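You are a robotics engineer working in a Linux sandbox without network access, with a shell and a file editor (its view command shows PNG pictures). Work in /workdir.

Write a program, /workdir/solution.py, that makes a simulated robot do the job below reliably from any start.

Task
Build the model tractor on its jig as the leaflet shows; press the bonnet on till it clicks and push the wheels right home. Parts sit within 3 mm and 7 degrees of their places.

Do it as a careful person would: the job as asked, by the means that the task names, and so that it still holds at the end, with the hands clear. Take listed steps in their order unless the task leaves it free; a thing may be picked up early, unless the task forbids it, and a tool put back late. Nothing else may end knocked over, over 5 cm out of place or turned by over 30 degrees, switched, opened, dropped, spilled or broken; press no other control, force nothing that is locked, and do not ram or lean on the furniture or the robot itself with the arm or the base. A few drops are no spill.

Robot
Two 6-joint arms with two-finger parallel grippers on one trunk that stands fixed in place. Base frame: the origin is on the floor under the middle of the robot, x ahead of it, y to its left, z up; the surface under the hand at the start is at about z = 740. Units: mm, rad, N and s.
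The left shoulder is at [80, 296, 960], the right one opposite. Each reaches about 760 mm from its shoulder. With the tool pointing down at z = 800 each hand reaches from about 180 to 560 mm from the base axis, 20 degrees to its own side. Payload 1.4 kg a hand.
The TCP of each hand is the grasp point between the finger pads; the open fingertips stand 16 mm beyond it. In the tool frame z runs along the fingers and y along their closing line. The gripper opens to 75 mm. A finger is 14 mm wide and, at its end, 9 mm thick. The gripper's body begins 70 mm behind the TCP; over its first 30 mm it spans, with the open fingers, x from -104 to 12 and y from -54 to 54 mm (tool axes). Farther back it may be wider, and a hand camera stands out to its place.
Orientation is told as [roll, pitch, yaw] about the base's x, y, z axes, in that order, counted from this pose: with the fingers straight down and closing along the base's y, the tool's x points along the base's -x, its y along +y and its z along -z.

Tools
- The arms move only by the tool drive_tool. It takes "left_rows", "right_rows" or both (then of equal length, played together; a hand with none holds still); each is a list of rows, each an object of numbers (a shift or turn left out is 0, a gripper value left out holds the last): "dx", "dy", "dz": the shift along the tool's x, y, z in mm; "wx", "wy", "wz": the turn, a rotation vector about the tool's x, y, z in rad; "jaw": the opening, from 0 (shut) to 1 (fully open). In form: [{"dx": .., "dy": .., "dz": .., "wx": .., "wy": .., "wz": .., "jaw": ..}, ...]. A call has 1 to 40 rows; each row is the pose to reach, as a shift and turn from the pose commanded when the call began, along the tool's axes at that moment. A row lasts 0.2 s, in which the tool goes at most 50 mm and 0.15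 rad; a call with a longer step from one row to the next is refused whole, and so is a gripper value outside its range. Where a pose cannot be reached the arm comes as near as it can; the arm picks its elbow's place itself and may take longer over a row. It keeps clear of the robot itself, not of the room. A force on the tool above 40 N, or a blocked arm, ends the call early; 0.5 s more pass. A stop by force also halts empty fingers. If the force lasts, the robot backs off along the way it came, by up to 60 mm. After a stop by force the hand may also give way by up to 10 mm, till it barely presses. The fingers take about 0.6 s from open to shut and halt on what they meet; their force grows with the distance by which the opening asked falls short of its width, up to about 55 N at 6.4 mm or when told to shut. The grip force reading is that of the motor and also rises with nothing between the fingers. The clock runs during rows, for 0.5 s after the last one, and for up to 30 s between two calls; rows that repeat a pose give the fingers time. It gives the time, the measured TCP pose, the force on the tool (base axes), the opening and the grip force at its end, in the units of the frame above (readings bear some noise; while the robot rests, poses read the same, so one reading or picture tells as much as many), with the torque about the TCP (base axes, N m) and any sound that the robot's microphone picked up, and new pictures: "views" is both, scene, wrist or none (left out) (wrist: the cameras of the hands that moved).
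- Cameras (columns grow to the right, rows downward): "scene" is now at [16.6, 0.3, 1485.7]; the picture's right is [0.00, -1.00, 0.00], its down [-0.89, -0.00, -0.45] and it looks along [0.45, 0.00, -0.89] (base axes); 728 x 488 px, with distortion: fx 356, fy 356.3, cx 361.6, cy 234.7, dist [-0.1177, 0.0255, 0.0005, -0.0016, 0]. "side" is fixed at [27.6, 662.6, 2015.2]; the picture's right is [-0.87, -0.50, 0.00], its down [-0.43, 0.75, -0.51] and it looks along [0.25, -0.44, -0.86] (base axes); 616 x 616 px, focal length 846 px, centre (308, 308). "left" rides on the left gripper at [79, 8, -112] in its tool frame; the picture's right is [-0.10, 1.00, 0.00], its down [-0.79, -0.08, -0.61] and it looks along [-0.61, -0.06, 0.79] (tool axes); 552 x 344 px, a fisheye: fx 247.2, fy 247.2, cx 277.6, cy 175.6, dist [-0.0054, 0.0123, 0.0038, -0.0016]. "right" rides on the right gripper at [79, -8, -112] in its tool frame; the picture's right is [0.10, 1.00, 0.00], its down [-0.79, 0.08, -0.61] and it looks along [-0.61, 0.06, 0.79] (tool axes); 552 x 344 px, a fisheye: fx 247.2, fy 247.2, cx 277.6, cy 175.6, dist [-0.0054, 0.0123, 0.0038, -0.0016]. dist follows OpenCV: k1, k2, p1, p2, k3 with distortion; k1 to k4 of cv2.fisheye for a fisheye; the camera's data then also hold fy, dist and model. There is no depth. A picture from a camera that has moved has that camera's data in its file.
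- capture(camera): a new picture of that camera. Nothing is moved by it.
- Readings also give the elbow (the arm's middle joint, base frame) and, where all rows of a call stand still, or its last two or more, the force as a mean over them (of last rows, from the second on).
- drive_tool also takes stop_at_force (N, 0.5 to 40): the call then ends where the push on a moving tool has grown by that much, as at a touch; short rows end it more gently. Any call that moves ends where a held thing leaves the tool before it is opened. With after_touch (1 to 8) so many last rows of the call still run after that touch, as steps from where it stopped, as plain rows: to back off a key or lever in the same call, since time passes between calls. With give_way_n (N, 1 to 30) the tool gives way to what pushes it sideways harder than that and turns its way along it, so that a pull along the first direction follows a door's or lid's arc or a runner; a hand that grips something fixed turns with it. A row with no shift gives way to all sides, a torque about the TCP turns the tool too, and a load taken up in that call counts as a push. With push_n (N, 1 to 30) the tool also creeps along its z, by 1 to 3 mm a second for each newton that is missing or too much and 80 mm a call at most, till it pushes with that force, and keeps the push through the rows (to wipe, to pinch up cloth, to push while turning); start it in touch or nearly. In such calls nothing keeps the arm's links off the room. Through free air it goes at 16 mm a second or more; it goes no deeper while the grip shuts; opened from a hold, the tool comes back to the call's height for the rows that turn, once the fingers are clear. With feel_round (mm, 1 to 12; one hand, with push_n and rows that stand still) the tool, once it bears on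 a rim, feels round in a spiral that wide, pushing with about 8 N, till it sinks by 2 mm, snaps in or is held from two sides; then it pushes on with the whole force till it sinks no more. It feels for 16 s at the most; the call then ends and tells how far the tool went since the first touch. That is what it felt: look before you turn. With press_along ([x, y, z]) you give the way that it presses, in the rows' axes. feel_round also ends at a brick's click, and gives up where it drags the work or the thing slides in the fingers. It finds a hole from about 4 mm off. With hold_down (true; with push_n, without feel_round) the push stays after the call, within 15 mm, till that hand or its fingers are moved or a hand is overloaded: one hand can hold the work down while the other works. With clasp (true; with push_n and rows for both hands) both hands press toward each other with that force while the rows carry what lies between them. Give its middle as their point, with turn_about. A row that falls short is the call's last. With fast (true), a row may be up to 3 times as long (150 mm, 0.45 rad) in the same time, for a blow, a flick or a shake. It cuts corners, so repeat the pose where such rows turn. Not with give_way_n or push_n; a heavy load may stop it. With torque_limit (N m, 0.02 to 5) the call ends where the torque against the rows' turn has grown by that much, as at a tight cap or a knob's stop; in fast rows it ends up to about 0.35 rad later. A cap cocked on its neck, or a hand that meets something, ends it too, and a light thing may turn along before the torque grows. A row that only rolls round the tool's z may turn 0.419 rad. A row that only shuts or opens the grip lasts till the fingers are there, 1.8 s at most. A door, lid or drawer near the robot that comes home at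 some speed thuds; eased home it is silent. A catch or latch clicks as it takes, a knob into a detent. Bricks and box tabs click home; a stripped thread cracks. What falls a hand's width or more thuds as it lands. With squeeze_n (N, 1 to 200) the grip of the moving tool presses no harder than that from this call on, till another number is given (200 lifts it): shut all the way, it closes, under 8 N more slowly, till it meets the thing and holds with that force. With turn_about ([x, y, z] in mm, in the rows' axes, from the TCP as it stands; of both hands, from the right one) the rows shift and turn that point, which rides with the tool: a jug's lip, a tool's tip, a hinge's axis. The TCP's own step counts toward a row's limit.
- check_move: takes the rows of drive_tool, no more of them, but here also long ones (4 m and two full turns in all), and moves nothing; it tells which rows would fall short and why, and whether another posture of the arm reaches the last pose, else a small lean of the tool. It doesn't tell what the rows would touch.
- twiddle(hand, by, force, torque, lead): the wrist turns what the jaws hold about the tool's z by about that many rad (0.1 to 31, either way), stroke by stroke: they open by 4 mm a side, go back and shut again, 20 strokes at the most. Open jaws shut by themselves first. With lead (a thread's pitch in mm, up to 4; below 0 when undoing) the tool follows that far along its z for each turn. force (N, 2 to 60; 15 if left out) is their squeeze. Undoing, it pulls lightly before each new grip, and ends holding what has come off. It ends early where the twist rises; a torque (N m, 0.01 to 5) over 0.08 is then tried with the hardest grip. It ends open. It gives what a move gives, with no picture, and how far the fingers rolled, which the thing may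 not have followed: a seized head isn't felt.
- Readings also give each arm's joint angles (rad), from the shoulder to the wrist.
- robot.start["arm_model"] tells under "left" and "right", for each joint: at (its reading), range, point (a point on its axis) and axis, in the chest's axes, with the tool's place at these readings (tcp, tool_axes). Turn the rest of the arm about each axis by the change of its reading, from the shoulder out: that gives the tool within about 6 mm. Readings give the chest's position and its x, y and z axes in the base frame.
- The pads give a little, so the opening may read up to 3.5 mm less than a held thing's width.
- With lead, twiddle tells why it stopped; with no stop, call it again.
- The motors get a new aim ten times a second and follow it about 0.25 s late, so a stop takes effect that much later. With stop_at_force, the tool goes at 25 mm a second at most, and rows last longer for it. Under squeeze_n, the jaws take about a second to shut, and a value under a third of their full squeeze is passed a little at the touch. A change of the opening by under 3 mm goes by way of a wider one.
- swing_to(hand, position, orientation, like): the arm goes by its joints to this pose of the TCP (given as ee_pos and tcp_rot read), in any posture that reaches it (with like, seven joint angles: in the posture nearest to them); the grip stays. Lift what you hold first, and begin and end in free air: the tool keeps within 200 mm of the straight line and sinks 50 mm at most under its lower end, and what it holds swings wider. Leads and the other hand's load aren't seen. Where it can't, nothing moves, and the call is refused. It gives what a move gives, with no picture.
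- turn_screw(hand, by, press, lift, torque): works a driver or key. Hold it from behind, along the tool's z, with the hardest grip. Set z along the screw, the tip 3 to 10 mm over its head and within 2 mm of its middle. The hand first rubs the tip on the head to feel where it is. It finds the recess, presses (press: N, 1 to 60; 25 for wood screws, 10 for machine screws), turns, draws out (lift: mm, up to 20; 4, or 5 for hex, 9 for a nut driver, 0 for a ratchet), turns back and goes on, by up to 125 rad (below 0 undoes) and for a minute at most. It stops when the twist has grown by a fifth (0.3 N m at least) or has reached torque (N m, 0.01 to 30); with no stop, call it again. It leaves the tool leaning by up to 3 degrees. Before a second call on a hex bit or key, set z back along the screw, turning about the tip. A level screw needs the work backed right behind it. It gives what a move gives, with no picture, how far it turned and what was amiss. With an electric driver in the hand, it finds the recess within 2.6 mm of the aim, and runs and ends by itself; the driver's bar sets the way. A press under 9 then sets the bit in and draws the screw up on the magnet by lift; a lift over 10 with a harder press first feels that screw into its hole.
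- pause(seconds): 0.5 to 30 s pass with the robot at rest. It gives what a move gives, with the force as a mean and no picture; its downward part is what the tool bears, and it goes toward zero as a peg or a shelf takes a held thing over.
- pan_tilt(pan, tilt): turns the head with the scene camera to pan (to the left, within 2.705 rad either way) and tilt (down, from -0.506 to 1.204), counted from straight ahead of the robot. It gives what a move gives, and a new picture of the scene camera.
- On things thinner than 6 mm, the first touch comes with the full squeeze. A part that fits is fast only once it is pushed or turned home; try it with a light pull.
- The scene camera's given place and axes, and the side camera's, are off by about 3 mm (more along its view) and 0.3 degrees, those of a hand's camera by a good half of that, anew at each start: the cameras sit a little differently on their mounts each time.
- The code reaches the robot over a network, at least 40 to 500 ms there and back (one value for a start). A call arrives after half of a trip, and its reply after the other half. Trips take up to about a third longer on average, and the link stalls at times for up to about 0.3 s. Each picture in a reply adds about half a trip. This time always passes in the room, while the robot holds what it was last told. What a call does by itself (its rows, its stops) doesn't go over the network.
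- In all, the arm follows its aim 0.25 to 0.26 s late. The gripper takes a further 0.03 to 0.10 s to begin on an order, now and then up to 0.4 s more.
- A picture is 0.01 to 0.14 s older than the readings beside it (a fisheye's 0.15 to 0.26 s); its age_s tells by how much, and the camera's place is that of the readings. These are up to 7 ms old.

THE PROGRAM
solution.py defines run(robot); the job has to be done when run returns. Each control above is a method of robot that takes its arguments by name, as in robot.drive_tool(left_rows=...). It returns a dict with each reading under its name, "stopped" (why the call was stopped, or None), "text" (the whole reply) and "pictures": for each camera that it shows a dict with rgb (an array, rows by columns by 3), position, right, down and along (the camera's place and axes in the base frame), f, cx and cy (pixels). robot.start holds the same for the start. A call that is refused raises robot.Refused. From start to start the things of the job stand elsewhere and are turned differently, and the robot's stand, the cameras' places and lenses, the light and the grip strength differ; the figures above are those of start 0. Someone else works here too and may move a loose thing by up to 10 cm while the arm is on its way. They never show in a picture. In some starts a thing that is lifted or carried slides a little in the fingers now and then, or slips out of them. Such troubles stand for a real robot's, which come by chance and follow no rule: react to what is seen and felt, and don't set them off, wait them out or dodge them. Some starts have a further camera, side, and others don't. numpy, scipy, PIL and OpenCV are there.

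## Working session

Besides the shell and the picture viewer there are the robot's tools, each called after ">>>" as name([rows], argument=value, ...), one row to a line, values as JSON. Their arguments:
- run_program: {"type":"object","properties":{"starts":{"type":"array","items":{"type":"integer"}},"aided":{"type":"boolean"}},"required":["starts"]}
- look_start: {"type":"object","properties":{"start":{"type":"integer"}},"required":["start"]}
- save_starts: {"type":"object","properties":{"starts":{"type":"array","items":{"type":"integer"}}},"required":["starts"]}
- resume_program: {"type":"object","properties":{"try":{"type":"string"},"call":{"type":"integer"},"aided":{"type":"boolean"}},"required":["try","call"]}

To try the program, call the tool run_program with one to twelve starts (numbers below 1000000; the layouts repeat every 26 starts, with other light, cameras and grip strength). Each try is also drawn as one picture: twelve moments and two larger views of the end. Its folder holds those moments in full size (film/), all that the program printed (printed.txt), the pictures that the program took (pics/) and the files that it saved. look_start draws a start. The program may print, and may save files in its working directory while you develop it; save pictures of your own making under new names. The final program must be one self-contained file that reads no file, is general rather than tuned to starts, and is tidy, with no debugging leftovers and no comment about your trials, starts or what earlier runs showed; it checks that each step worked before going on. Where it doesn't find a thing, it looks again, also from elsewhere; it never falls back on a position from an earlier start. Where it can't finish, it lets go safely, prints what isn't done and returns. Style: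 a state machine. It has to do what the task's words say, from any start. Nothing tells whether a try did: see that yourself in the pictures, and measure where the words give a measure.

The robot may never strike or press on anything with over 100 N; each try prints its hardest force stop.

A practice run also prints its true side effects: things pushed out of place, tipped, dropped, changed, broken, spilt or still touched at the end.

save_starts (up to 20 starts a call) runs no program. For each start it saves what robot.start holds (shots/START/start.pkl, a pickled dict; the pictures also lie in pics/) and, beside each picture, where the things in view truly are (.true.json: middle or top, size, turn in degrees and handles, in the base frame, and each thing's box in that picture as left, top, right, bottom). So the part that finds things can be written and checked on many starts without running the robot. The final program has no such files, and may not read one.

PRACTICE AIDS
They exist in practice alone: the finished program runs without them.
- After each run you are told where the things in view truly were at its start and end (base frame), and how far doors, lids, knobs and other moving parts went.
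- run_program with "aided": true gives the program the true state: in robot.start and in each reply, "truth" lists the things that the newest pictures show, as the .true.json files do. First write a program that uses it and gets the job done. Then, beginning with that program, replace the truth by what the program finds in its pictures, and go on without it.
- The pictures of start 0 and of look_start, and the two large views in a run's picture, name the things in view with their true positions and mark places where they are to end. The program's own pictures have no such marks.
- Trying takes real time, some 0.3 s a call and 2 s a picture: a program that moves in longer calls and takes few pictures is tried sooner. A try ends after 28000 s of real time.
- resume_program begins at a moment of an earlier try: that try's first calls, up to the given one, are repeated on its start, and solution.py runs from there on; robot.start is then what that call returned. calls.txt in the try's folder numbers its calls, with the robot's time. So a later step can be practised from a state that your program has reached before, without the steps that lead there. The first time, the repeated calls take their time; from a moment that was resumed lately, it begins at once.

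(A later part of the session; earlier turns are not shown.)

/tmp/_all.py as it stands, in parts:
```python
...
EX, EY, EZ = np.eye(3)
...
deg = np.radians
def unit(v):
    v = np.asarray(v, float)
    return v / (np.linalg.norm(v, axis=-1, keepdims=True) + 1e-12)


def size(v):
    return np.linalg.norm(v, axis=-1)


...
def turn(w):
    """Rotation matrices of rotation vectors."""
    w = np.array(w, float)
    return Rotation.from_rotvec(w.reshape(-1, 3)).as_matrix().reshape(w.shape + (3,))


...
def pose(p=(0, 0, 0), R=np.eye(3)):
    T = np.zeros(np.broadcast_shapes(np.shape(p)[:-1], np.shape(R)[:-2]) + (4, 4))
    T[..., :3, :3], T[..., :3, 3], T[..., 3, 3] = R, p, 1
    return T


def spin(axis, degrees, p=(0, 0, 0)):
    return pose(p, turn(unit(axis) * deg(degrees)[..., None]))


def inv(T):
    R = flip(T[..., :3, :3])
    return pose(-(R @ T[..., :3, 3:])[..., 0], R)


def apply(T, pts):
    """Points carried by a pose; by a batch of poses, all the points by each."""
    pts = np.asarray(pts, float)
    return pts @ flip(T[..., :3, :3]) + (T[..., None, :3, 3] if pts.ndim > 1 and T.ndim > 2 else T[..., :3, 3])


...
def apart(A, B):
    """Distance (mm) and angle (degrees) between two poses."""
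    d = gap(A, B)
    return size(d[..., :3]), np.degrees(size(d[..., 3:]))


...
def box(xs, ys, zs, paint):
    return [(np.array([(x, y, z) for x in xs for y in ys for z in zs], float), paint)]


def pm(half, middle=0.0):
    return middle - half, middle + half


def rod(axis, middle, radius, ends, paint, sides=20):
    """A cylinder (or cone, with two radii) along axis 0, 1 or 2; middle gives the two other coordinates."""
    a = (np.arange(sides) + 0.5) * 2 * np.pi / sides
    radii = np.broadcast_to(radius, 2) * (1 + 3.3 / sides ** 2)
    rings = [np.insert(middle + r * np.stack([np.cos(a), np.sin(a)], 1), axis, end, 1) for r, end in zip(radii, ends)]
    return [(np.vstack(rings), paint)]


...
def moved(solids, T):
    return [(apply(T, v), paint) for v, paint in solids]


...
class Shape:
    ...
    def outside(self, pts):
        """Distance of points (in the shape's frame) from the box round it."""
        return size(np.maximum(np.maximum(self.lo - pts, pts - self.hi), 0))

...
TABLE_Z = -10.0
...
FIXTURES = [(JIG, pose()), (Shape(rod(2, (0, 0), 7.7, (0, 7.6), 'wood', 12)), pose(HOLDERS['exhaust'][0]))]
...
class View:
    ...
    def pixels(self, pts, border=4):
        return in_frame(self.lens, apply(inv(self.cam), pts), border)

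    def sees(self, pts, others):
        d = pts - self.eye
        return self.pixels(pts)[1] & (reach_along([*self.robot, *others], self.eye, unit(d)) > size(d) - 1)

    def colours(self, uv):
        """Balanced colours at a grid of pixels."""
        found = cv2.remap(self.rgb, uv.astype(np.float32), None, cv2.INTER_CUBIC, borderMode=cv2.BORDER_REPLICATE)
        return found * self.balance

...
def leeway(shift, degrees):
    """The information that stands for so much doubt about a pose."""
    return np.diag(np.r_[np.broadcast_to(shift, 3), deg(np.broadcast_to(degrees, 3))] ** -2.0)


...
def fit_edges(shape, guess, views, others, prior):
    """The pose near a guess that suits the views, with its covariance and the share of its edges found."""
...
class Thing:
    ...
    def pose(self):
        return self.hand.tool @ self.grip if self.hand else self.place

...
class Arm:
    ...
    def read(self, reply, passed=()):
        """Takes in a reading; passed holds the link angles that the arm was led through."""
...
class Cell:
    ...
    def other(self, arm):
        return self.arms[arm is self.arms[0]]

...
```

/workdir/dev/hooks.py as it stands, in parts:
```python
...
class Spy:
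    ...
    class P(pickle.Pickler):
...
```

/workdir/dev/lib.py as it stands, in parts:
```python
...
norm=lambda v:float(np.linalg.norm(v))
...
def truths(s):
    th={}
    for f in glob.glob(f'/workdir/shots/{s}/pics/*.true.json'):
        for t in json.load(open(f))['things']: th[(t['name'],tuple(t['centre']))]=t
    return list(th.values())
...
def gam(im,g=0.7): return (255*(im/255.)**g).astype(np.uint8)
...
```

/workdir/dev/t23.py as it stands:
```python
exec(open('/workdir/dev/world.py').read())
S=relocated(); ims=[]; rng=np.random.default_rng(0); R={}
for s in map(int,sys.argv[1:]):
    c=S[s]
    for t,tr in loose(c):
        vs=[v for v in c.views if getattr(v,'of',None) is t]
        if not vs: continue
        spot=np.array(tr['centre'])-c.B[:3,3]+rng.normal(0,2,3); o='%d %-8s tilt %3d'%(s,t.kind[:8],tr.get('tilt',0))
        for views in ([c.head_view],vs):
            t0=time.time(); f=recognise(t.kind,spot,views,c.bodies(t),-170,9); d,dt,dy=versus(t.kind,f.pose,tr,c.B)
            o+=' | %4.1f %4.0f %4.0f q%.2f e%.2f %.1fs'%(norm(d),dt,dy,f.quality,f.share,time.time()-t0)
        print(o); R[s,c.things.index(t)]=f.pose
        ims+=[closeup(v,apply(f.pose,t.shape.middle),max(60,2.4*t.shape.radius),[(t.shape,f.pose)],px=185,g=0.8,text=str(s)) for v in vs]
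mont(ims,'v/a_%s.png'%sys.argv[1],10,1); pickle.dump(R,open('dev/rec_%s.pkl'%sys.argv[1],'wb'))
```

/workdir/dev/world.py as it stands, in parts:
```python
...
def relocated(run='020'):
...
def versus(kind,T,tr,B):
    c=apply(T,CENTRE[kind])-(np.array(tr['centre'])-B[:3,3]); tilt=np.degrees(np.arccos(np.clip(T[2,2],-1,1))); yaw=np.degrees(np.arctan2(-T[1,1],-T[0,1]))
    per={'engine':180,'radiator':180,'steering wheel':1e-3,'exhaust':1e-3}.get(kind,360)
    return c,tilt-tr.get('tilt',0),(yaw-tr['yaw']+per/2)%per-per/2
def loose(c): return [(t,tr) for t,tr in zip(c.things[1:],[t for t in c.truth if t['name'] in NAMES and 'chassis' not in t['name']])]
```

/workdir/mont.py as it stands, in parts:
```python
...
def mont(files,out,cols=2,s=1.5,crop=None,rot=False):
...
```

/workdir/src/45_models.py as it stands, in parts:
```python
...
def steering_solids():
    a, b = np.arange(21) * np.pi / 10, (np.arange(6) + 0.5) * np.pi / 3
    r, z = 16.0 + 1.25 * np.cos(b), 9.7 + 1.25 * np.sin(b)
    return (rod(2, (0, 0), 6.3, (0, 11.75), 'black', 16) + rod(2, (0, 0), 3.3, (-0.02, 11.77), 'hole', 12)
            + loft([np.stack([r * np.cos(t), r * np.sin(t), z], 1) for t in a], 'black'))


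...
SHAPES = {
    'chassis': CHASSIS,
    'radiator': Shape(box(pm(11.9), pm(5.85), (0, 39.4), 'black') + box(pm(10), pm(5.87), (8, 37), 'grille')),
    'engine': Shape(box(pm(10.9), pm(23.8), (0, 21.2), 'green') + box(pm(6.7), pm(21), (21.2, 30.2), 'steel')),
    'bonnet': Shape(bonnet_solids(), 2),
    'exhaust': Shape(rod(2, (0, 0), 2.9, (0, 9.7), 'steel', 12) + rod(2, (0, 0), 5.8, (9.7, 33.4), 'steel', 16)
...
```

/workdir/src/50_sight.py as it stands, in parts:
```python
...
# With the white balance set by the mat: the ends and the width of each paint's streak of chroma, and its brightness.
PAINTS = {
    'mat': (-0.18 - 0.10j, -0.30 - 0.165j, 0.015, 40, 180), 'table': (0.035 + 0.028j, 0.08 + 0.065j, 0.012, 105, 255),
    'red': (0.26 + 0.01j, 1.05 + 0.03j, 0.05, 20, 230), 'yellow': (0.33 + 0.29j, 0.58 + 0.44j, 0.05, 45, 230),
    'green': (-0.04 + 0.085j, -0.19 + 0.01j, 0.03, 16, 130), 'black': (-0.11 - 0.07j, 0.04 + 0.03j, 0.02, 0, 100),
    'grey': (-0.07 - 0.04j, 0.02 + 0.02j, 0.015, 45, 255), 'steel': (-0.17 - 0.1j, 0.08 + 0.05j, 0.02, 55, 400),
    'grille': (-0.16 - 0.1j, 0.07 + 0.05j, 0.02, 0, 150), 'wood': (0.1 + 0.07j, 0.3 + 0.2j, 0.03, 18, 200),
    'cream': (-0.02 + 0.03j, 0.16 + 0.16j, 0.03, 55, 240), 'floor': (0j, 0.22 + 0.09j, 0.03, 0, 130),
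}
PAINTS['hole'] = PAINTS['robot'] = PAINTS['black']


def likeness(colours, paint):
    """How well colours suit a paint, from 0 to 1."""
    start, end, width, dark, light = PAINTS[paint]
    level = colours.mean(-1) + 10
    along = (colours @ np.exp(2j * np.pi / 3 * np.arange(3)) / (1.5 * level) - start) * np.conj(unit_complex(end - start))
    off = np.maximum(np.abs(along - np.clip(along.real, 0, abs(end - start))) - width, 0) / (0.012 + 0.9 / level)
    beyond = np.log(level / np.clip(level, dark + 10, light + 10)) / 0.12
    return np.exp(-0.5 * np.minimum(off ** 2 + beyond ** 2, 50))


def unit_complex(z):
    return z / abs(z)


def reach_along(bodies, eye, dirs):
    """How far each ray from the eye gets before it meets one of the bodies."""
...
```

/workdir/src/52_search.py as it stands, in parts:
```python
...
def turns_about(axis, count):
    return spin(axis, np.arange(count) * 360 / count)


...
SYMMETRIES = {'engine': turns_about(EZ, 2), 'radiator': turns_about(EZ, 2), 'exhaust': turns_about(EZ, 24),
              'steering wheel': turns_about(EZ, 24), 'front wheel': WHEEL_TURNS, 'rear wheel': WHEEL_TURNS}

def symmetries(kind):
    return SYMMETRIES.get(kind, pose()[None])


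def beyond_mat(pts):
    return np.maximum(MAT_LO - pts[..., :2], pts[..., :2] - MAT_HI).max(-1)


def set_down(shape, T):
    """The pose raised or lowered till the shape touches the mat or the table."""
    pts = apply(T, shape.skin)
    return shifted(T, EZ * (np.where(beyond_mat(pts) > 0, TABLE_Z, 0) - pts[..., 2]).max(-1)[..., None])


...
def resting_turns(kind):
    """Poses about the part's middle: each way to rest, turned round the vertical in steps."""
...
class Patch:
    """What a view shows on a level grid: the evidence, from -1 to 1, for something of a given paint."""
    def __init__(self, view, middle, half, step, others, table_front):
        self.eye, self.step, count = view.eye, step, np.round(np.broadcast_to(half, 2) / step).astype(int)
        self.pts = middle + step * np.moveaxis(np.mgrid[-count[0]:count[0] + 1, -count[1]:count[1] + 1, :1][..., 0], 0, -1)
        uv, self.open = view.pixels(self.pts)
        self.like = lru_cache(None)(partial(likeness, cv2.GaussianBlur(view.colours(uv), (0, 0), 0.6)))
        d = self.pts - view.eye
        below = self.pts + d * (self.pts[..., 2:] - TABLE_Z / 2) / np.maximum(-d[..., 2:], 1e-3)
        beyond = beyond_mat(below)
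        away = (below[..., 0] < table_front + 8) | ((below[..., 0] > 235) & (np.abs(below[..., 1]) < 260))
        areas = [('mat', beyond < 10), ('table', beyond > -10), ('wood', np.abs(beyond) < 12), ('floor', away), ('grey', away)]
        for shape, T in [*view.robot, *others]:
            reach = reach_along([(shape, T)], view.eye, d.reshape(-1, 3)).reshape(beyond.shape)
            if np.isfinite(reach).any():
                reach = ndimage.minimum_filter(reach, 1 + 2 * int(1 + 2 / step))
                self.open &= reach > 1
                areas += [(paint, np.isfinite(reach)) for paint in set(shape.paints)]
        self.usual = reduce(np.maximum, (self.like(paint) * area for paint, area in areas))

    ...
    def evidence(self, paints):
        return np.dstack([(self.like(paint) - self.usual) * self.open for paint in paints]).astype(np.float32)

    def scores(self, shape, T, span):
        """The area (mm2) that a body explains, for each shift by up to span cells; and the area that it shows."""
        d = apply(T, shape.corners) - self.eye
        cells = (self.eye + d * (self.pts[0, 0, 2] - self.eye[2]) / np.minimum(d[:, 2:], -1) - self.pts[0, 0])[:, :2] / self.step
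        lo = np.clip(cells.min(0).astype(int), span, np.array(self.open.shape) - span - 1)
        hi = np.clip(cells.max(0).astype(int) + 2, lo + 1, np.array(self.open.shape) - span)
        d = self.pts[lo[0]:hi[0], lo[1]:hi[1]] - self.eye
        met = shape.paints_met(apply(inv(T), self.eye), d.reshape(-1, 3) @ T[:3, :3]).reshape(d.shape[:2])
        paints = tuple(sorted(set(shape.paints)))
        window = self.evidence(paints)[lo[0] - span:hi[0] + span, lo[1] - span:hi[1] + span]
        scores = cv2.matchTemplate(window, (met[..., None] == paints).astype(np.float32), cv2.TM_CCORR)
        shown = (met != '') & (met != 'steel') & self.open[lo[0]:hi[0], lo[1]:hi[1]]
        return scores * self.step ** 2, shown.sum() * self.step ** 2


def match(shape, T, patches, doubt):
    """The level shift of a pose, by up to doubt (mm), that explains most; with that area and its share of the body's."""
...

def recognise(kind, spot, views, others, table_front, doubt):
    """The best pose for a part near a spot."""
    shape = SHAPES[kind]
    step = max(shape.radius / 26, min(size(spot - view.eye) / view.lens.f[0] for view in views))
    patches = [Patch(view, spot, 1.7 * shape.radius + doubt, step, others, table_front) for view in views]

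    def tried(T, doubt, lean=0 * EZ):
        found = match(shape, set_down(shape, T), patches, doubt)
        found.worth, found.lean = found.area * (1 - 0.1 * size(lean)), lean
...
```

View /workdir/v/a_64.png

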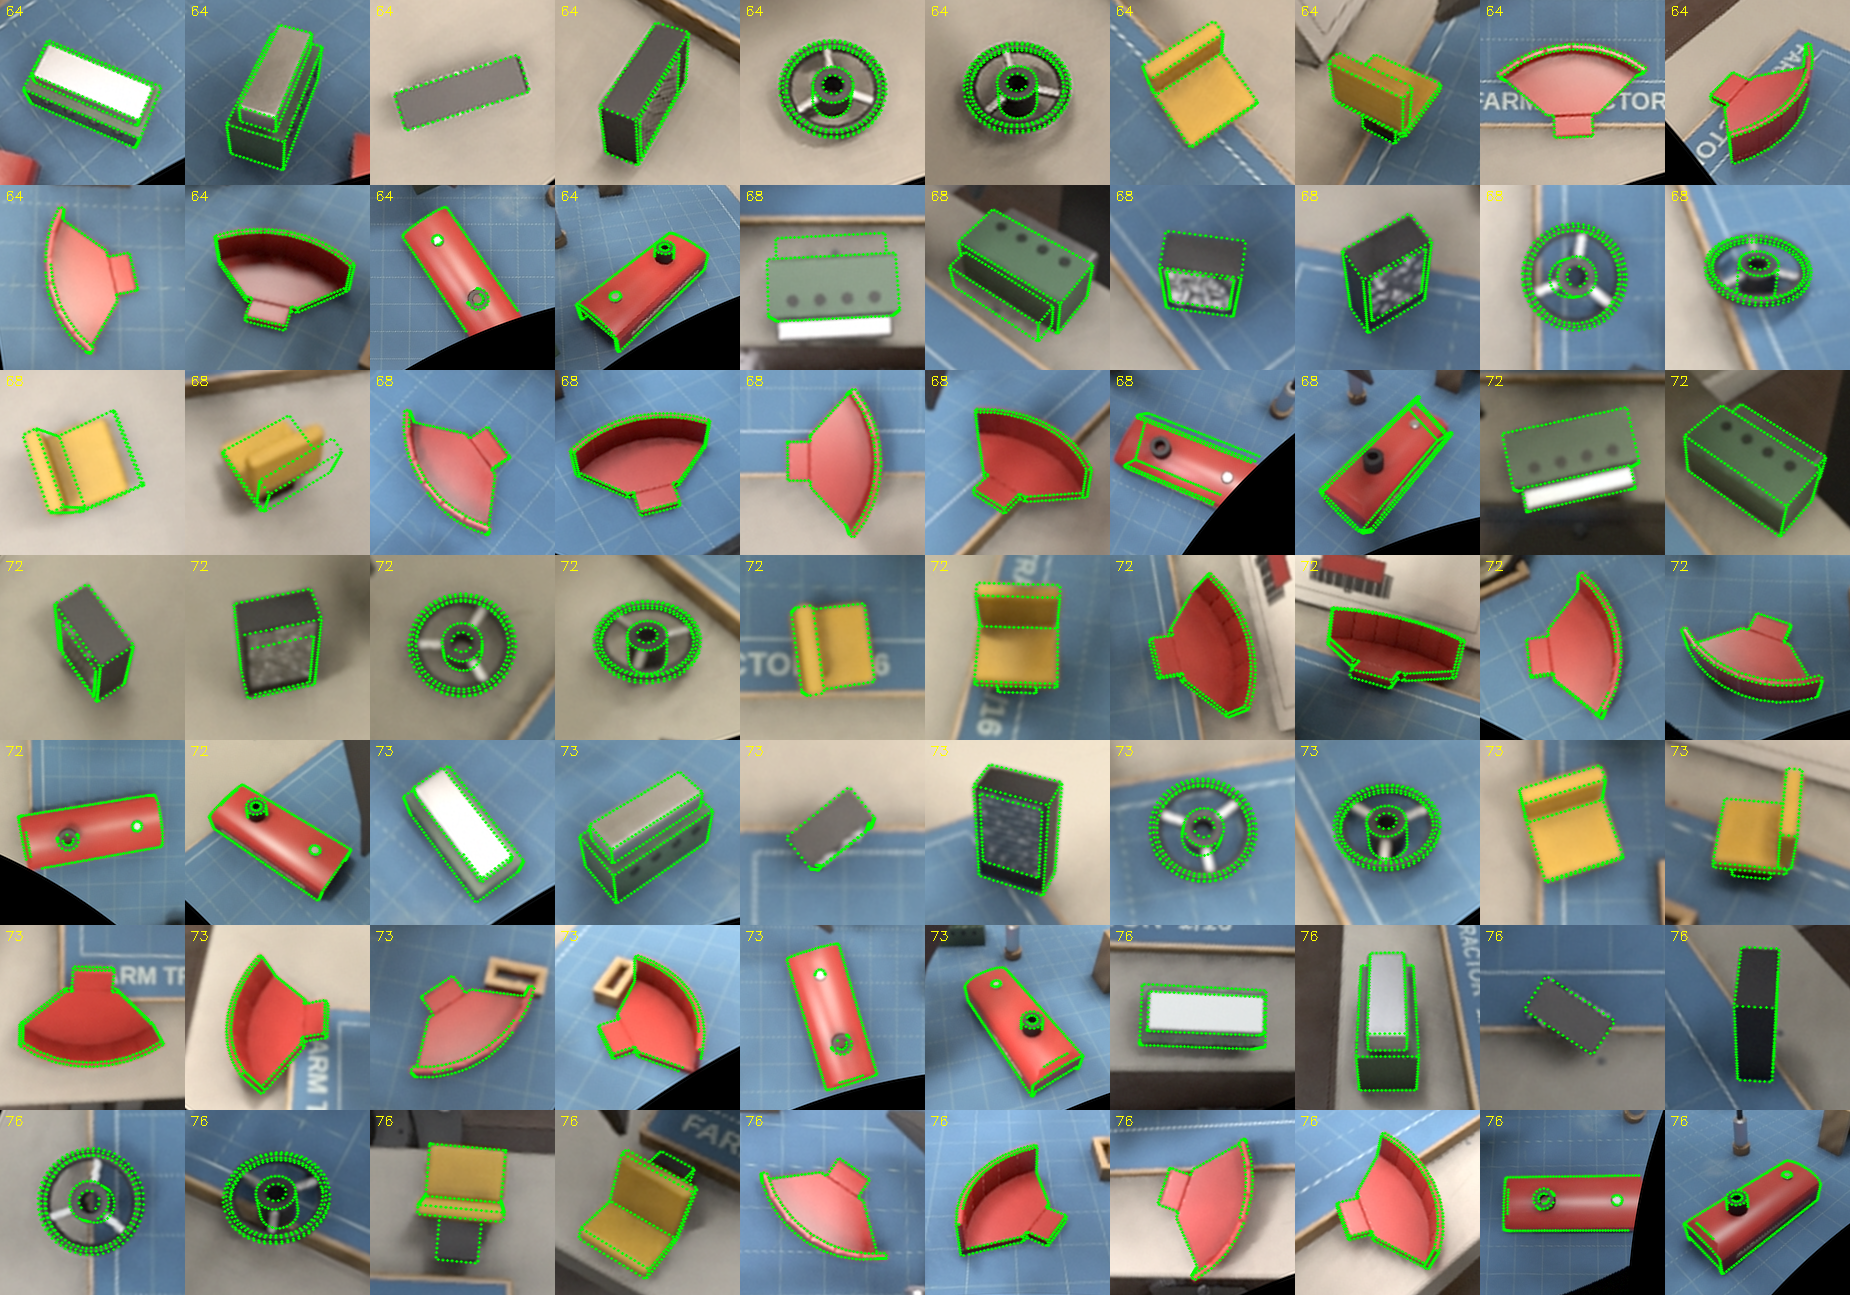

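```bash
cd /workdir && cat > dev/t.py <<'EOF'
exec(open('/workdir/dev/world.py').read())
S=relocated(); R={**pickle.load(open('dev/rec_52.pkl','rb')),**pickle.load(open('dev/rec_64.pkl','rb'))}; ims=[]
def ortho(v,T,o,a,b,half,px=300):
    g=(np.arange(px)-px/2+0.5)*2*half/px; P=np.array(o)+g[None,:,None]*np.array(a)-g[:,None,None]*np.array(b)
    im=gam(cv2.remap(v.rgb,v.pixels(apply(T,P.reshape(-1,3)))[0].reshape(px,px,2).astype(np.float32),None,cv2.INTER_LANCZOS4)[:,:,::-1].copy(),0.7)
    for k in range(-20,21,10):
        p=int(px/2+k*px/2/half); cv2.line(im,(p,0),(p,8),(0,255,255)); cv2.line(im,(0,p),(8,p),(0,255,255))
    return im
for s in (52,55,62,64,72,73):
    c=S[s]
    for t,tr in loose(c):
        vs=[v for v in c.views if getattr(v,'of',None) is t]; T=R.get((s,c.things.index(t)))
        if t.kind=='steering wheel': ims.append(ortho(vs[0],pose(T[:3,3],t.place[:3,:3]),(0,0,9.7),EX,EY,22))
for s in (52,57,62,72,73,58):
    c=S[s]
    for t,tr in loose(c):
        vs=[v for v in c.views if getattr(v,'of',None) is t]; T=R.get((s,c.things.index(t)))
        if t.kind=='engine':
            v=max(vs,key=lambda v:abs(unit(apply(inv(T),v.eye))[0])); sg=np.sign(apply(inv(T),v.eye)[0]); ims.append(ortho(v,T,(10.9*sg,0,15),EY,EZ,30))
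for s in (52,57,64,72,73,58):
    c=S[s]
    for t,tr in loose(c):
        vs=[v for v in c.views if getattr(v,'of',None) is t]; T=R.get((s,c.things.index(t)))
        if t.kind=='radiator':
            v=max(c.views,key=lambda v:abs(unit(apply(inv(T),v.eye))[1])/norm(T[:3,3]-v.eye)*v.sees(T[None,:3,3]+[0,0,10],[])[0]); sg=np.sign(apply(inv(T),v.eye)[1]); ims.append(ortho(v,T,(0,5.85*sg,20),EX,EZ,25))
mont(ims,'v/a.png',6,1)
EOF
python3 dev/t.py; ls runs | head -50; grep -l . v/* | head -30
```

```text
003_start0
004_start1
004_start2
004_start3
005_start1
005_start4
006_start1
007_start0
007_start12
007_start2
007_start5
008_start0
008_start2
009_start1
009_start2
010_start1
011_start1
012_start19
013_start19
014_start19
015_start1
015_start2
015_start3
015_start4
016_start19
017_start19
018_start19
019_start19
020_start52
020_start55
020_start57
020_start58
020_start62
020_start64
020_start68
020_start72
020_start73
020_start76
v/a.png
v/a_52.png
v/a_64.png
v/b.png
v/m0.png
v/m12.png
```

View /workdir/v/a.png

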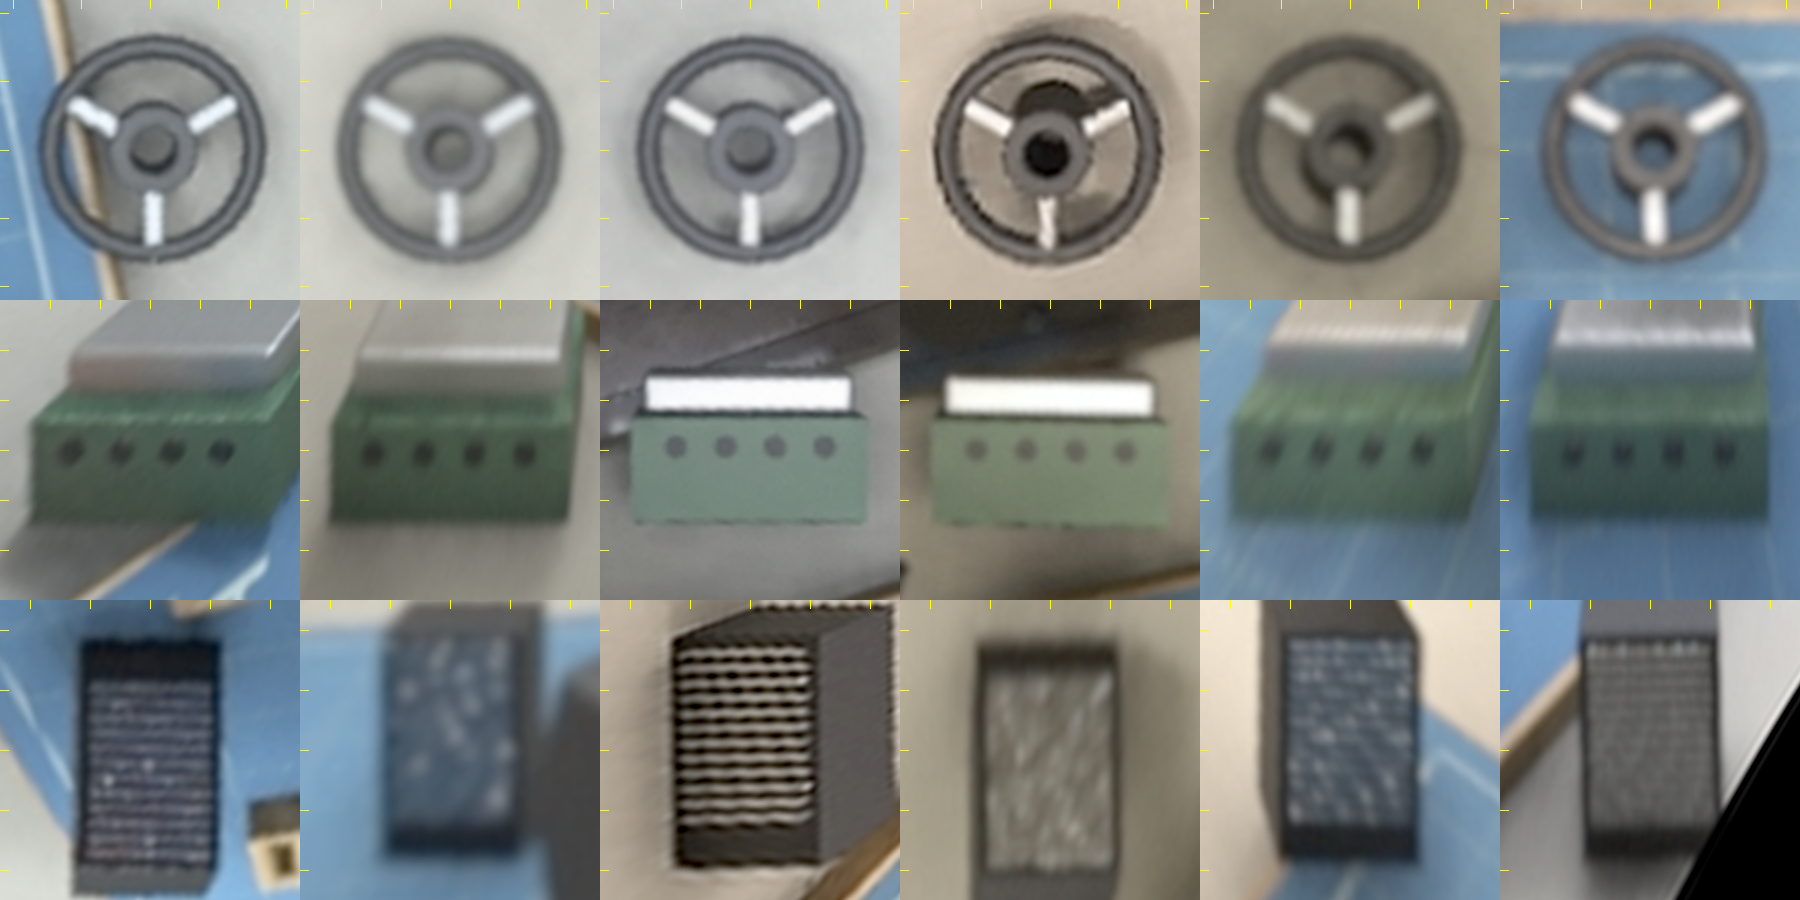

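```bash
cd /workdir && python3 - <<'EOF'
exec(open('/workdir/dev/world.py').read())
seen=set()
for s in (2,5,12):
  for t in truths(s):
    if t['name'] not in seen and t.get('tilt',0)<1: seen.add(t['name']); print({k:v for k,v in t.items() if k not in('box',)})
EOF
python3 - <<'EOF'
s=open('/workdir/src/45_models.py').read()
s=s.replace('''    r, z = 16.0 + 1.25 * np.cos(b), 9.7 + 1.25 * np.sin(b)
''','''    r, z = 15.3 + 1.6 * np.cos(b), 9.7 + 1.6 * np.sin(b)
    spoke = box(pm(1.3), (-14.2, -6), (9, 10.4), 'steel')
''').replace('''for t in a], 'black'))''','''for t in a], 'black')
            + [solid for k in (0, 120, 240) for solid in moved(spoke, spin(EZ, k))])''')
s=s.replace("box(pm(10), pm(5.87), (8, 37), 'grille')","box(pm(10.4), pm(5.87), (7, 38), 'grille')")
s=s.replace("""box(pm(6.7), pm(21), (21.2, 30.2), 'steel')),""","""box(pm(6.7), pm(21), (21.2, 30.2), 'steel')
                    + [solid for y in (-15, -5, 5, 15) for solid in rod(0, (y, 15), 2, pm(10.92), 'black', 8)]),""")
open('/workdir/src/45_models.py','w').write(s)
s=open('/workdir/src/52_search.py').read()
s=s.replace("'steering wheel': turns_about(EZ, 24)","'steering wheel': turns_about(EZ, 3)")
s=s.replace('''        away = (below[..., 0] < table_front + 8) | ((below[..., 0] > 235) & (np.abs(below[..., 1]) < 260))
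        areas = [('mat', beyond < 10), ('table', beyond > -10), ('wood', np.abs(beyond) < 12), ('floor', away), ('grey', away)]
''','''        leaflet = (below[..., 0] > 235) & (np.abs(below[..., 1]) < 260)
        areas = [('mat', beyond < 10), ('table', beyond > -10), ('wood', np.abs(beyond) < 12), ('grey', leaflet),
                 ('floor', leaflet | (below[..., 0] < table_front + 8))]
''')
a=s.index("def recognise")
s=s[:a]+'''def right_way_up(T, views):
    """A radiator's pose with its plain, darker end as the foot; unchanged where the views do not tell."""
    lighter = 0.0
    for view in views:
        facing = unit(apply(inv(T), view.eye))[1]
        pts = np.array([[(x, 5.85 * np.sign(facing), z) for x in range(-7, 8)] for z in (3, 4.5, 34.9, 36.4)])
        uv, inside = view.pixels(apply(T, pts))
        foot, top = np.log(view.colours(uv).reshape(2, -1).mean(1) + 10)
        lighter += (foot - top) * (abs(facing) > 0.3 and inside.all() and view.trust == 1)
    return T @ spin(EX, 180, (0, 0, SHAPES['radiator'].hi[2])) if lighter > 0.1 * T[2, 2] else T


def recognise(kind, spot, views, others, table_front, doubt):
    """The best pose for a part near a spot."""
    shape = SHAPES[kind]
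    step = max(shape.radius / 26, min(size(spot - view.eye) / view.lens.f[0] for view in views))
    patches = [Patch(view, spot, 1.7 * shape.radius + doubt, step, others, table_front) for view in views]
    props = min([abs(beyond_mat(spot))] + [other.outside(apply(inv(T), spot)) for other, T in others])

    def rated(found, lean, factor=1.0):
        found.lean, upright = lean, found.pose[2, 2] > 0.85
        found.worth = found.area * factor * (1 - 0.1 * size(lean)) * (1.1 if upright else 1)
        return found

    def tried(T, doubt, lean=0 * EZ):
        return rated(match(shape, set_down(shape, T), patches, doubt), lean)

    def fitted(found, prior, factor):
        fit = fit_edges(shape, found.pose, views, others, prior)
        found = rated(match(shape, fit.pose, patches, 0), found.lean, factor * (0.3 + fit.share))
        found.share = fit.share
        return found

    def best_of(some, count):
        return sorted(some, key=lambda found: -found.worth)[:count]

    def leant(found):
        for _ in range(4):
            about = pose(apply(found.pose, shape.middle))
            found, before = best_of([found] + [
                tried(about @ pose(R=turn(w)) @ inv(about) @ found.pose, 3 * step, found.lean + w * (1, 1, 0))
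                for w in np.vstack([np.eye(3), -np.eye(3)]) * deg([10, 10, 6])], 1)[0], found
            if found is before:
                break
        return found

    level = best_of([tried(T, doubt) for T in pose(spot) @ resting_turns(kind)], 12)
    level = [found for i, found in enumerate(level) if all(
        apart(found.pose, other.pose @ symmetries(kind))[1].min() > 20 for other in level[:i])][:4]
    fits = [fitted(found, leeway((step, step, 0.3), (0.7, 0.7, 6)), 1.0) for found in
            best_of([tried(found.pose, 3 * step) for found in level], 4)]
    if props < shape.radius + doubt:
        fits += [fitted(found, leeway(1.5 * step, 4), 0.95) for found in best_of(map(leant, level), 3)]
    found = best_of(fits, 1)[0]
    if kind == 'radiator':
        found.pose = right_way_up(found.pose, views)
    return found
'''
s=s.replace("shown = (met != '') & (met != 'steel') & self.open","shown = (met != '') & self.open")
open('/workdir/src/52_search.py','w').write(s)
s=open('/workdir/dev/t23.py').read().replace("is t]","is t and v.trust==1]"); open('/workdir/dev/t23.py','w').write(s)
s=open('/workdir/dev/world.py').read().replace("'steering wheel':1e-3","'steering wheel':120"); open('/workdir/dev/world.py','w').write(s)
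EOF
export OMP_NUM_THREADS=1 OPENBLAS_NUM_THREADS=1; python3 dev/t23.py 52 55 57 58 62 > /tmp/o1 & python3 dev/t23.py 64 68 72 73 76 > /tmp/o2; wait; cat /tmp/o1 /tmp/o2 | sort -k2,2 -s
```

```text
{'name': 'engine block', 'centre': [414.0, 368.0, 755.0], 'size': [48.0, 22.0, 31.0], 'yaw': 98.0, 'tilt': 0, 'foot_top_z': [740.0, 771.0]}
{'name': 'radiator', 'centre': [262.0, 236.0, 760.0], 'size': [12.0, 24.0, 40.0], 'yaw': -45.0, 'tilt': 0, 'foot_top_z': [740.0, 780.0]}
{'name': 'exhaust stack', 'centre': [475.0, 160.0, 776.0], 'size': [12.0, 12.0, 52.0], 'yaw': -90.0, 'tilt': 0, 'foot_top_z': [750.0, 802.0]}
{'name': 'steering wheel', 'centre': [435.0, 293.0, 756.0], 'size': [34.0, 34.0, 12.0], 'yaw': 88.0, 'tilt': 0, 'foot_top_z': [750.0, 762.0]}
{'name': 'tractor seat', 'centre': [604.0, 73.0, 769.0], 'size': [27.0, 28.0, 38.0], 'yaw': 125.0, 'tilt': 0, 'foot_top_z': [750.0, 788.0]}
{'name': 'bonnet', 'centre': [405.0, 206.0, 766.0], 'size': [92.0, 37.0, 32.0], 'yaw': -90.0, 'tilt': 0, 'foot_top_z': [750.0, 782.0]}
{'name': 'tractor chassis', 'centre': [420.0, 0.0, 816.0], 'size': [188.0, 122.0, 79.0], 'yaw': -90.0, 'tilt': 0, 'foot_top_z': [777.0, 856.0]}
{'name': 'tractor kit board', 'centre': [455.0, 0.0, 769.0], 'size': [620.0, 320.0, 58.0], 'yaw': -90.0, 'tilt': 0, 'foot_top_z': [740.0, 798.0]}
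52 bonnet   tilt   0 |  1.6    0   -1 q0.88 e0.70 1.1s |  0.4    0   -0 q0.91 e0.74 2.0s
55 bonnet   tilt   0 |  1.0    0    2 q0.79 e0.70 0.7s |  0.6    1    0 q0.91 e0.74 1.7s
57 bonnet   tilt   0 |  0.5    0   -0 q0.76 e0.69 1.4s |  0.1    0   -0 q0.88 e0.73 2.8s
58 bonnet   tilt   0 |  0.8    0    1 q0.83 e0.69 0.8s |  0.6    0    0 q0.90 e0.76 1.7s
62 bonnet   tilt   0 |  7.4  171  175 q0.83 e0.73 0.9s |  0.7    0    0 q0.89 e0.74 2.0s
64 bonnet   tilt   0 |  3.2    0   -1 q0.86 e0.66 0.8s |  0.8    0    0 q0.89 e0.76 1.6s
68 bonnet   tilt   0 |  2.6    0    0 q0.82 e0.72 0.9s |  0.2    0   -0 q0.88 e0.72 0.8s
72 bonnet   tilt   0 |  2.0    0    0 q0.88 e0.72 0.9s |  0.1    0    0 q0.90 e0.73 2.7s
73 bonnet   tilt   0 |  0.8    0   -1 q0.84 e0.71 0.9s |  0.4    0   -0 q0.89 e0.67 2.6s
76 bonnet   tilt   0 |  1.7    0   -0 q0.81 e0.72 1.1s |  0.2    0    0 q0.86 e0.67 2.7s
52 engine   tilt  17 |  4.0    5   -2 q0.57 e0.63 0.6s |  0.8   -1   -1 q0.54 e0.70 1.4s
55 engine   tilt   0 |  2.9    0   -7 q0.69 e0.65 0.2s |  0.3    0    1 q0.80 e0.52 0.9s
57 engine   tilt   0 |  2.6    0   -2 q0.66 e0.71 0.6s |  0.6    1   -0 q0.52 e0.61 1.3s
58 engine   tilt   0 |  3.1    0    1 q0.73 e0.65 0.5s |  0.2    0   -0 q0.79 e0.51 1.4s
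62 engine   tilt  90 |  2.0   -0   -4 q0.52 e0.69 0.2s |  0.7   -1    0 q0.58 e0.64 0.8s
64 engine   tilt   0 |  2.8    0    6 q0.75 e0.76 0.5s |  0.3    0    0 q0.80 e0.64 1.5s
68 engine   tilt  90 |  0.7   -0   -2 q0.75 e0.69 0.4s |  0.8   -1   -0 q0.50 e0.55 1.3s
72 engine   tilt  90 |  0.7   -0    1 q0.76 e0.69 0.4s |  0.2   -0    0 q0.44 e0.47 1.4s
73 engine   tilt   0 |  1.7    0   -3 q0.73 e0.71 0.4s |  0.4    1   -0 q0.84 e0.54 1.5s
76 engine   tilt   0 |  1.4    0    2 q0.75 e0.73 0.9s |  0.2    0    0 q0.61 e0.73 1.7s
52 mudguard tilt  90 |  0.6    0   -1 q0.78 e0.77 0.4s |  0.4   -0    0 q0.92 e0.74 1.3s
52 mudguard tilt  90 |  0.9    0   -1 q0.76 e0.74 0.6s |  0.9   -1    0 q0.91 e0.77 1.9s
55 mudguard tilt 120 |  2.3  -19   -0 q0.87 e0.73 0.5s |  1.0   -1    0 q0.98 e0.67 2.0s
55 mudguard tilt 115 | 17.0  -64 -153 q0.90 e0.69 0.5s |  0.4   -1   -1 q0.97 e0.70 2.3s
57 mudguard tilt 104 |  2.8  -13   10 q0.80 e0.67 0.6s |  0.3   -1   -0 q0.97 e0.77 3.2s
57 mudguard tilt  90 |  1.5    0    6 q0.84 e0.74 1.4s |  0.5    1    0 q0.84 e0.65 3.7s
58 mudguard tilt  90 |  1.5    0   -0 q0.76 e0.72 0.9s |  1.0    1    0 q0.94 e0.74 2.3s
58 mudguard tilt  90 |  1.4    1    0 q0.71 e0.63 0.7s |  0.2   -0    1 q0.87 e0.71 1.8s
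62 mudguard tilt  90 |  2.4    1   -2 q0.57 e0.64 0.6s |  0.2   -0   -1 q0.92 e0.74 2.8s
62 mudguard tilt  90 |  2.2    0    0 q0.74 e0.72 0.5s |  0.3    0   -1 q0.93 e0.74 1.9s
64 mudguard tilt  90 |  0.2    0   -1 q0.90 e0.77 0.7s |  0.3   -0    0 q0.93 e0.81 1.9s
64 mudguard tilt  90 |  1.1    0    1 q0.78 e0.77 0.4s |  0.4    0   -0 q0.70 e0.76 1.3s
68 mudguard tilt  90 |  0.9    0    0 q0.81 e0.77 0.4s |  0.3   -0   -0 q0.92 e0.75 1.4s
68 mudguard tilt  90 |  0.5    0   -0 q0.93 e0.81 0.7s |  0.1   -0   -0 q0.97 e0.72 1.9s
72 mudguard tilt 116 |  1.2  -15   -5 q0.85 e0.77 0.5s |  1.1   -1   -1 q0.99 e0.76 2.0s
72 mudguard tilt  90 |  0.8    0    3 q0.83 e0.75 0.5s |  0.2   -0   -0 q0.90 e0.79 1.8s
73 mudguard tilt 115 |  3.5  -33 -172 q0.92 e0.60 0.7s |  0.7    1    0 q0.99 e0.74 2.4s
73 mudguard tilt  90 |  4.1  -28  178 q0.58 e0.54 0.7s |  0.6    1    0 q0.94 e0.69 2.3s
76 mudguard tilt  90 |  2.2    0    3 q0.68 e0.65 0.6s |  0.3    0   -0 q0.93 e0.74 2.3s
76 mudguard tilt  94 |  2.6  -32  172 q0.92 e0.68 0.8s |  0.6    2    0 q0.97 e0.79 2.6s
52 radiator tilt   0 |  2.2   10   -1 q0.57 e0.78 0.3s |  0.4    0   -0 q0.75 e0.73 0.9s
55 radiator tilt   0 | 10.0   30   -8 q0.71 e0.69 0.3s |  0.4    1    1 q0.79 e0.69 1.1s
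57 radiator tilt   0 |  3.6   14  -11 q0.49 e0.71 0.3s |  0.3    0    0 q0.82 e0.68 0.9s
58 radiator tilt   0 |  0.7    0   -9 q0.86 e0.70 0.4s |  0.5    0   -0 q0.83 e0.64 1.7s
62 radiator tilt   0 |  0.8    0    2 q0.71 e0.79 0.3s |  0.4    0    1 q0.44 e0.74 1.0s
64 radiator tilt  90 |  1.3   -0   -1 q0.86 e0.64 0.2s |  0.7   -0    1 q0.89 e0.77 0.6s
68 radiator tilt   0 |  0.1    0  -15 q0.54 e0.68 0.3s |  0.2    0    0 q0.81 e0.73 0.7s
72 radiator tilt   0 |  0.6    0    5 q0.61 e0.74 0.1s |  1.0    1    0 q0.66 e0.68 0.5s
73 radiator tilt   0 |  2.9   14    5 q0.63 e0.75 0.7s |  0.6    1   -1 q0.71 e0.72 1.3s
76 radiator tilt   0 |  1.6    0    2 q0.58 e0.75 0.3s |  0.1    0   -0 q0.76 e0.78 0.8s
52 seat     tilt   0 |  2.9    0   -5 q0.65 e0.64 0.5s |  0.4    0   -1 q0.91 e0.76 1.6s
55 seat     tilt   0 |  2.5    0   15 q0.60 e0.64 0.4s |  1.1    1   -1 q0.88 e0.69 1.3s
57 seat     tilt  69 |  1.0    0    1 q0.80 e0.70 0.4s |  0.6   -1   -1 q0.91 e0.56 1.3s
58 seat     tilt   0 |  1.5    0   -9 q0.73 e0.63 0.4s |  0.5    1    1 q0.85 e0.59 1.7s
62 seat     tilt   0 |  1.6    0   18 q0.49 e0.54 0.3s |  0.4    1    0 q0.87 e0.72 1.2s
64 seat     tilt   0 |  1.5    0    9 q0.72 e0.69 0.5s |  0.5    0   -0 q0.92 e0.77 1.5s
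68 seat     tilt   0 |  1.0    0   -4 q0.78 e0.77 0.4s |  0.9    0   -0 q0.91 e0.75 0.6s
72 seat     tilt   0 |  1.7    0    7 q0.66 e0.70 0.5s |  1.0    0    0 q0.89 e0.70 1.4s
73 seat     tilt   0 |  0.7    0  -16 q0.22 e0.37 1.0s |  0.4    0    1 q0.92 e0.71 1.9s
76 seat     tilt  69 | 14.6  -69 -177 q0.80 e0.74 0.5s |  8.0  -68  180 q0.91 e0.67 1.8s
52 steering tilt   7 |  2.1   -7   42 q0.57 e0.81 0.6s |  0.3    2   -1 q0.72 e0.74 3.0s
55 steering tilt   0 |  0.9    0   27 q0.91 e0.73 0.2s |  0.5    0   -0 q0.89 e0.64 0.8s
57 steering tilt   0 |  1.3    0    2 q-0.01 e0.70 0.2s |  0.4    0    1 q0.67 e0.68 0.8s
58 steering tilt   0 |  1.7   20  -20 q0.53 e0.72 0.5s |  0.5    0    0 q0.67 e0.66 2.7s
62 steering tilt   0 |  0.7    0    5 q0.65 e0.81 0.2s |  0.7    0    1 q0.89 e0.72 0.6s
64 steering tilt   0 |  0.6    0   26 q0.78 e0.76 0.3s |  0.6    0   -1 q0.90 e0.75 0.7s
68 steering tilt   0 |  2.2   10    8 q0.51 e0.73 0.3s |  0.3    0   -2 q0.68 e0.73 1.9s
72 steering tilt   0 |  2.1    0   22 q0.52 e0.74 0.2s |  0.4    0   -2 q0.84 e0.64 0.7s
73 steering tilt   0 |  3.2   20    6 q0.37 e0.76 0.7s |  0.3    0   -0 q0.73 e0.67 4.3s
76 steering tilt   0 |  1.7    0   -5 q0.38 e0.78 0.2s |  0.4    0   -0 q0.69 e0.78 2.2s
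```

```bash
cd /workdir && python3 - <<'EOF'
s=open('/workdir/src/50_sight.py').read()
a=s.index("PAINTS = {"); b=s.index("PAINTS['hole']")
s=s[:a]+'''PAINTS = {
    'mat': (-0.245 - 0.135j, -0.30 - 0.165j, 0.015, 35, 180),
    'line': (-0.25 - 0.14j, 0j, 0.015, 120, 300),
    'table': (0.035 + 0.028j, 0.08 + 0.065j, 0.012, 110, 300),
    'floor': (0j, 0.22 + 0.09j, 0.03, 0, 130),
    'wood': (0.1 + 0.07j, 0.3 + 0.2j, 0.03, 18, 200),
    'red': (0.24 + 0.01j, 1.05 + 0.03j, 0.05, 20, 230),
    'yellow': (0.2 + 0.26j, 0.58 + 0.44j, 0.06, 45, 240),
    'green': (-0.04 + 0.085j, -0.19 + 0.01j, 0.03, 16, 130),
    'cream': (-0.02 + 0.03j, 0.16 + 0.16j, 0.03, 55, 240),
    'black': (-0.15 - 0.09j, 0.04 + 0.03j, 0.02, 0, 100),
    'grille': (-0.18 - 0.11j, 0.07 + 0.05j, 0.02, 0, 150),
    'grey': (-0.07 - 0.04j, 0.02 + 0.02j, 0.015, 45, 300),
    'steel': (-0.19 - 0.11j, 0.08 + 0.05j, 0.02, 55, 400),
}
'''+s[b:]
s=s.replace("* np.conj(unit_complex(end - start))","* abs(end - start) / (end - start)").replace('''def unit_complex(z):
    return z / abs(z)


''','')
open('/workdir/src/50_sight.py','w').write(s)
s=open('/workdir/src/52_search.py').read()
s=s.replace("areas = [('mat', beyond < 10), ('table', beyond > -10), ('wood', np.abs(beyond) < 12), ('grey', leaflet),\n                 ('floor'","areas = [('mat', beyond < 10), ('line', beyond < 10), ('table', beyond > -10), ('wood', np.abs(beyond) < 12),\n                 ('grey', leaflet), ('floor'")
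s=s.replace("(1.1 if upright else 1)","(1 + upright * step / shape.radius)")
s+='''

def find_table_front(view):
    """The board frame's x at which the table begins."""
    xs, ys = np.arange(-320.0, -100, 2), np.arange(-400.0, 400, 8)
    uv = view.pixels(np.stack(np.meshgrid(xs, ys, [TABLE_Z], indexing='ij'), -1)[:, :, 0])[0]
    return xs[np.argmax(likeness(view.colours(uv), 'table').mean(1) > 0.5)]
'''
open('/workdir/src/52_search.py','w').write(s)
EOF
cat > dev/t.py <<'EOF'
exec(open('/workdir/dev/world.py').read())
S=relocated(); ims=[]
for s in (52,57,62,68,73,76):
    c=S[s]; v=c.head_view; fr=find_table_front(v); t0=time.time()
    p=Patch(v,np.array([60,0,8.]),(290,560),2.0,FIXTURES+[c.chassis.body],fr); print(s,fr,fr+c.B[0,3],time.time()-t0)
    im=np.dstack([np.maximum(p.evidence((k,))[...,0],0) for k in ('black','green','red')]); y=np.maximum(p.evidence(('yellow',))[...,0],0); im[...,1]+=y; im[...,2]+=y
    im+=0.3*((1-p.usual)*p.open)[...,None]; im[~p.open]=0.15
    ims.append((np.clip(im,0,1)*255).astype(np.uint8)[::-1,::-1])
mont(ims,'v/a.png',2,1.6)
EOF
python3 dev/t.py
```

```text
52 -174.0 246.0 0.8995687961578369
57 -174.0 246.0 0.6740050315856934
62 -174.0 296.0 0.6351518630981445
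68 -174.0 296.0 0.6322972774505615
73 -174.0 196.0 0.6061139106750488
76 -174.0 296.0 0.6930530071258545
```

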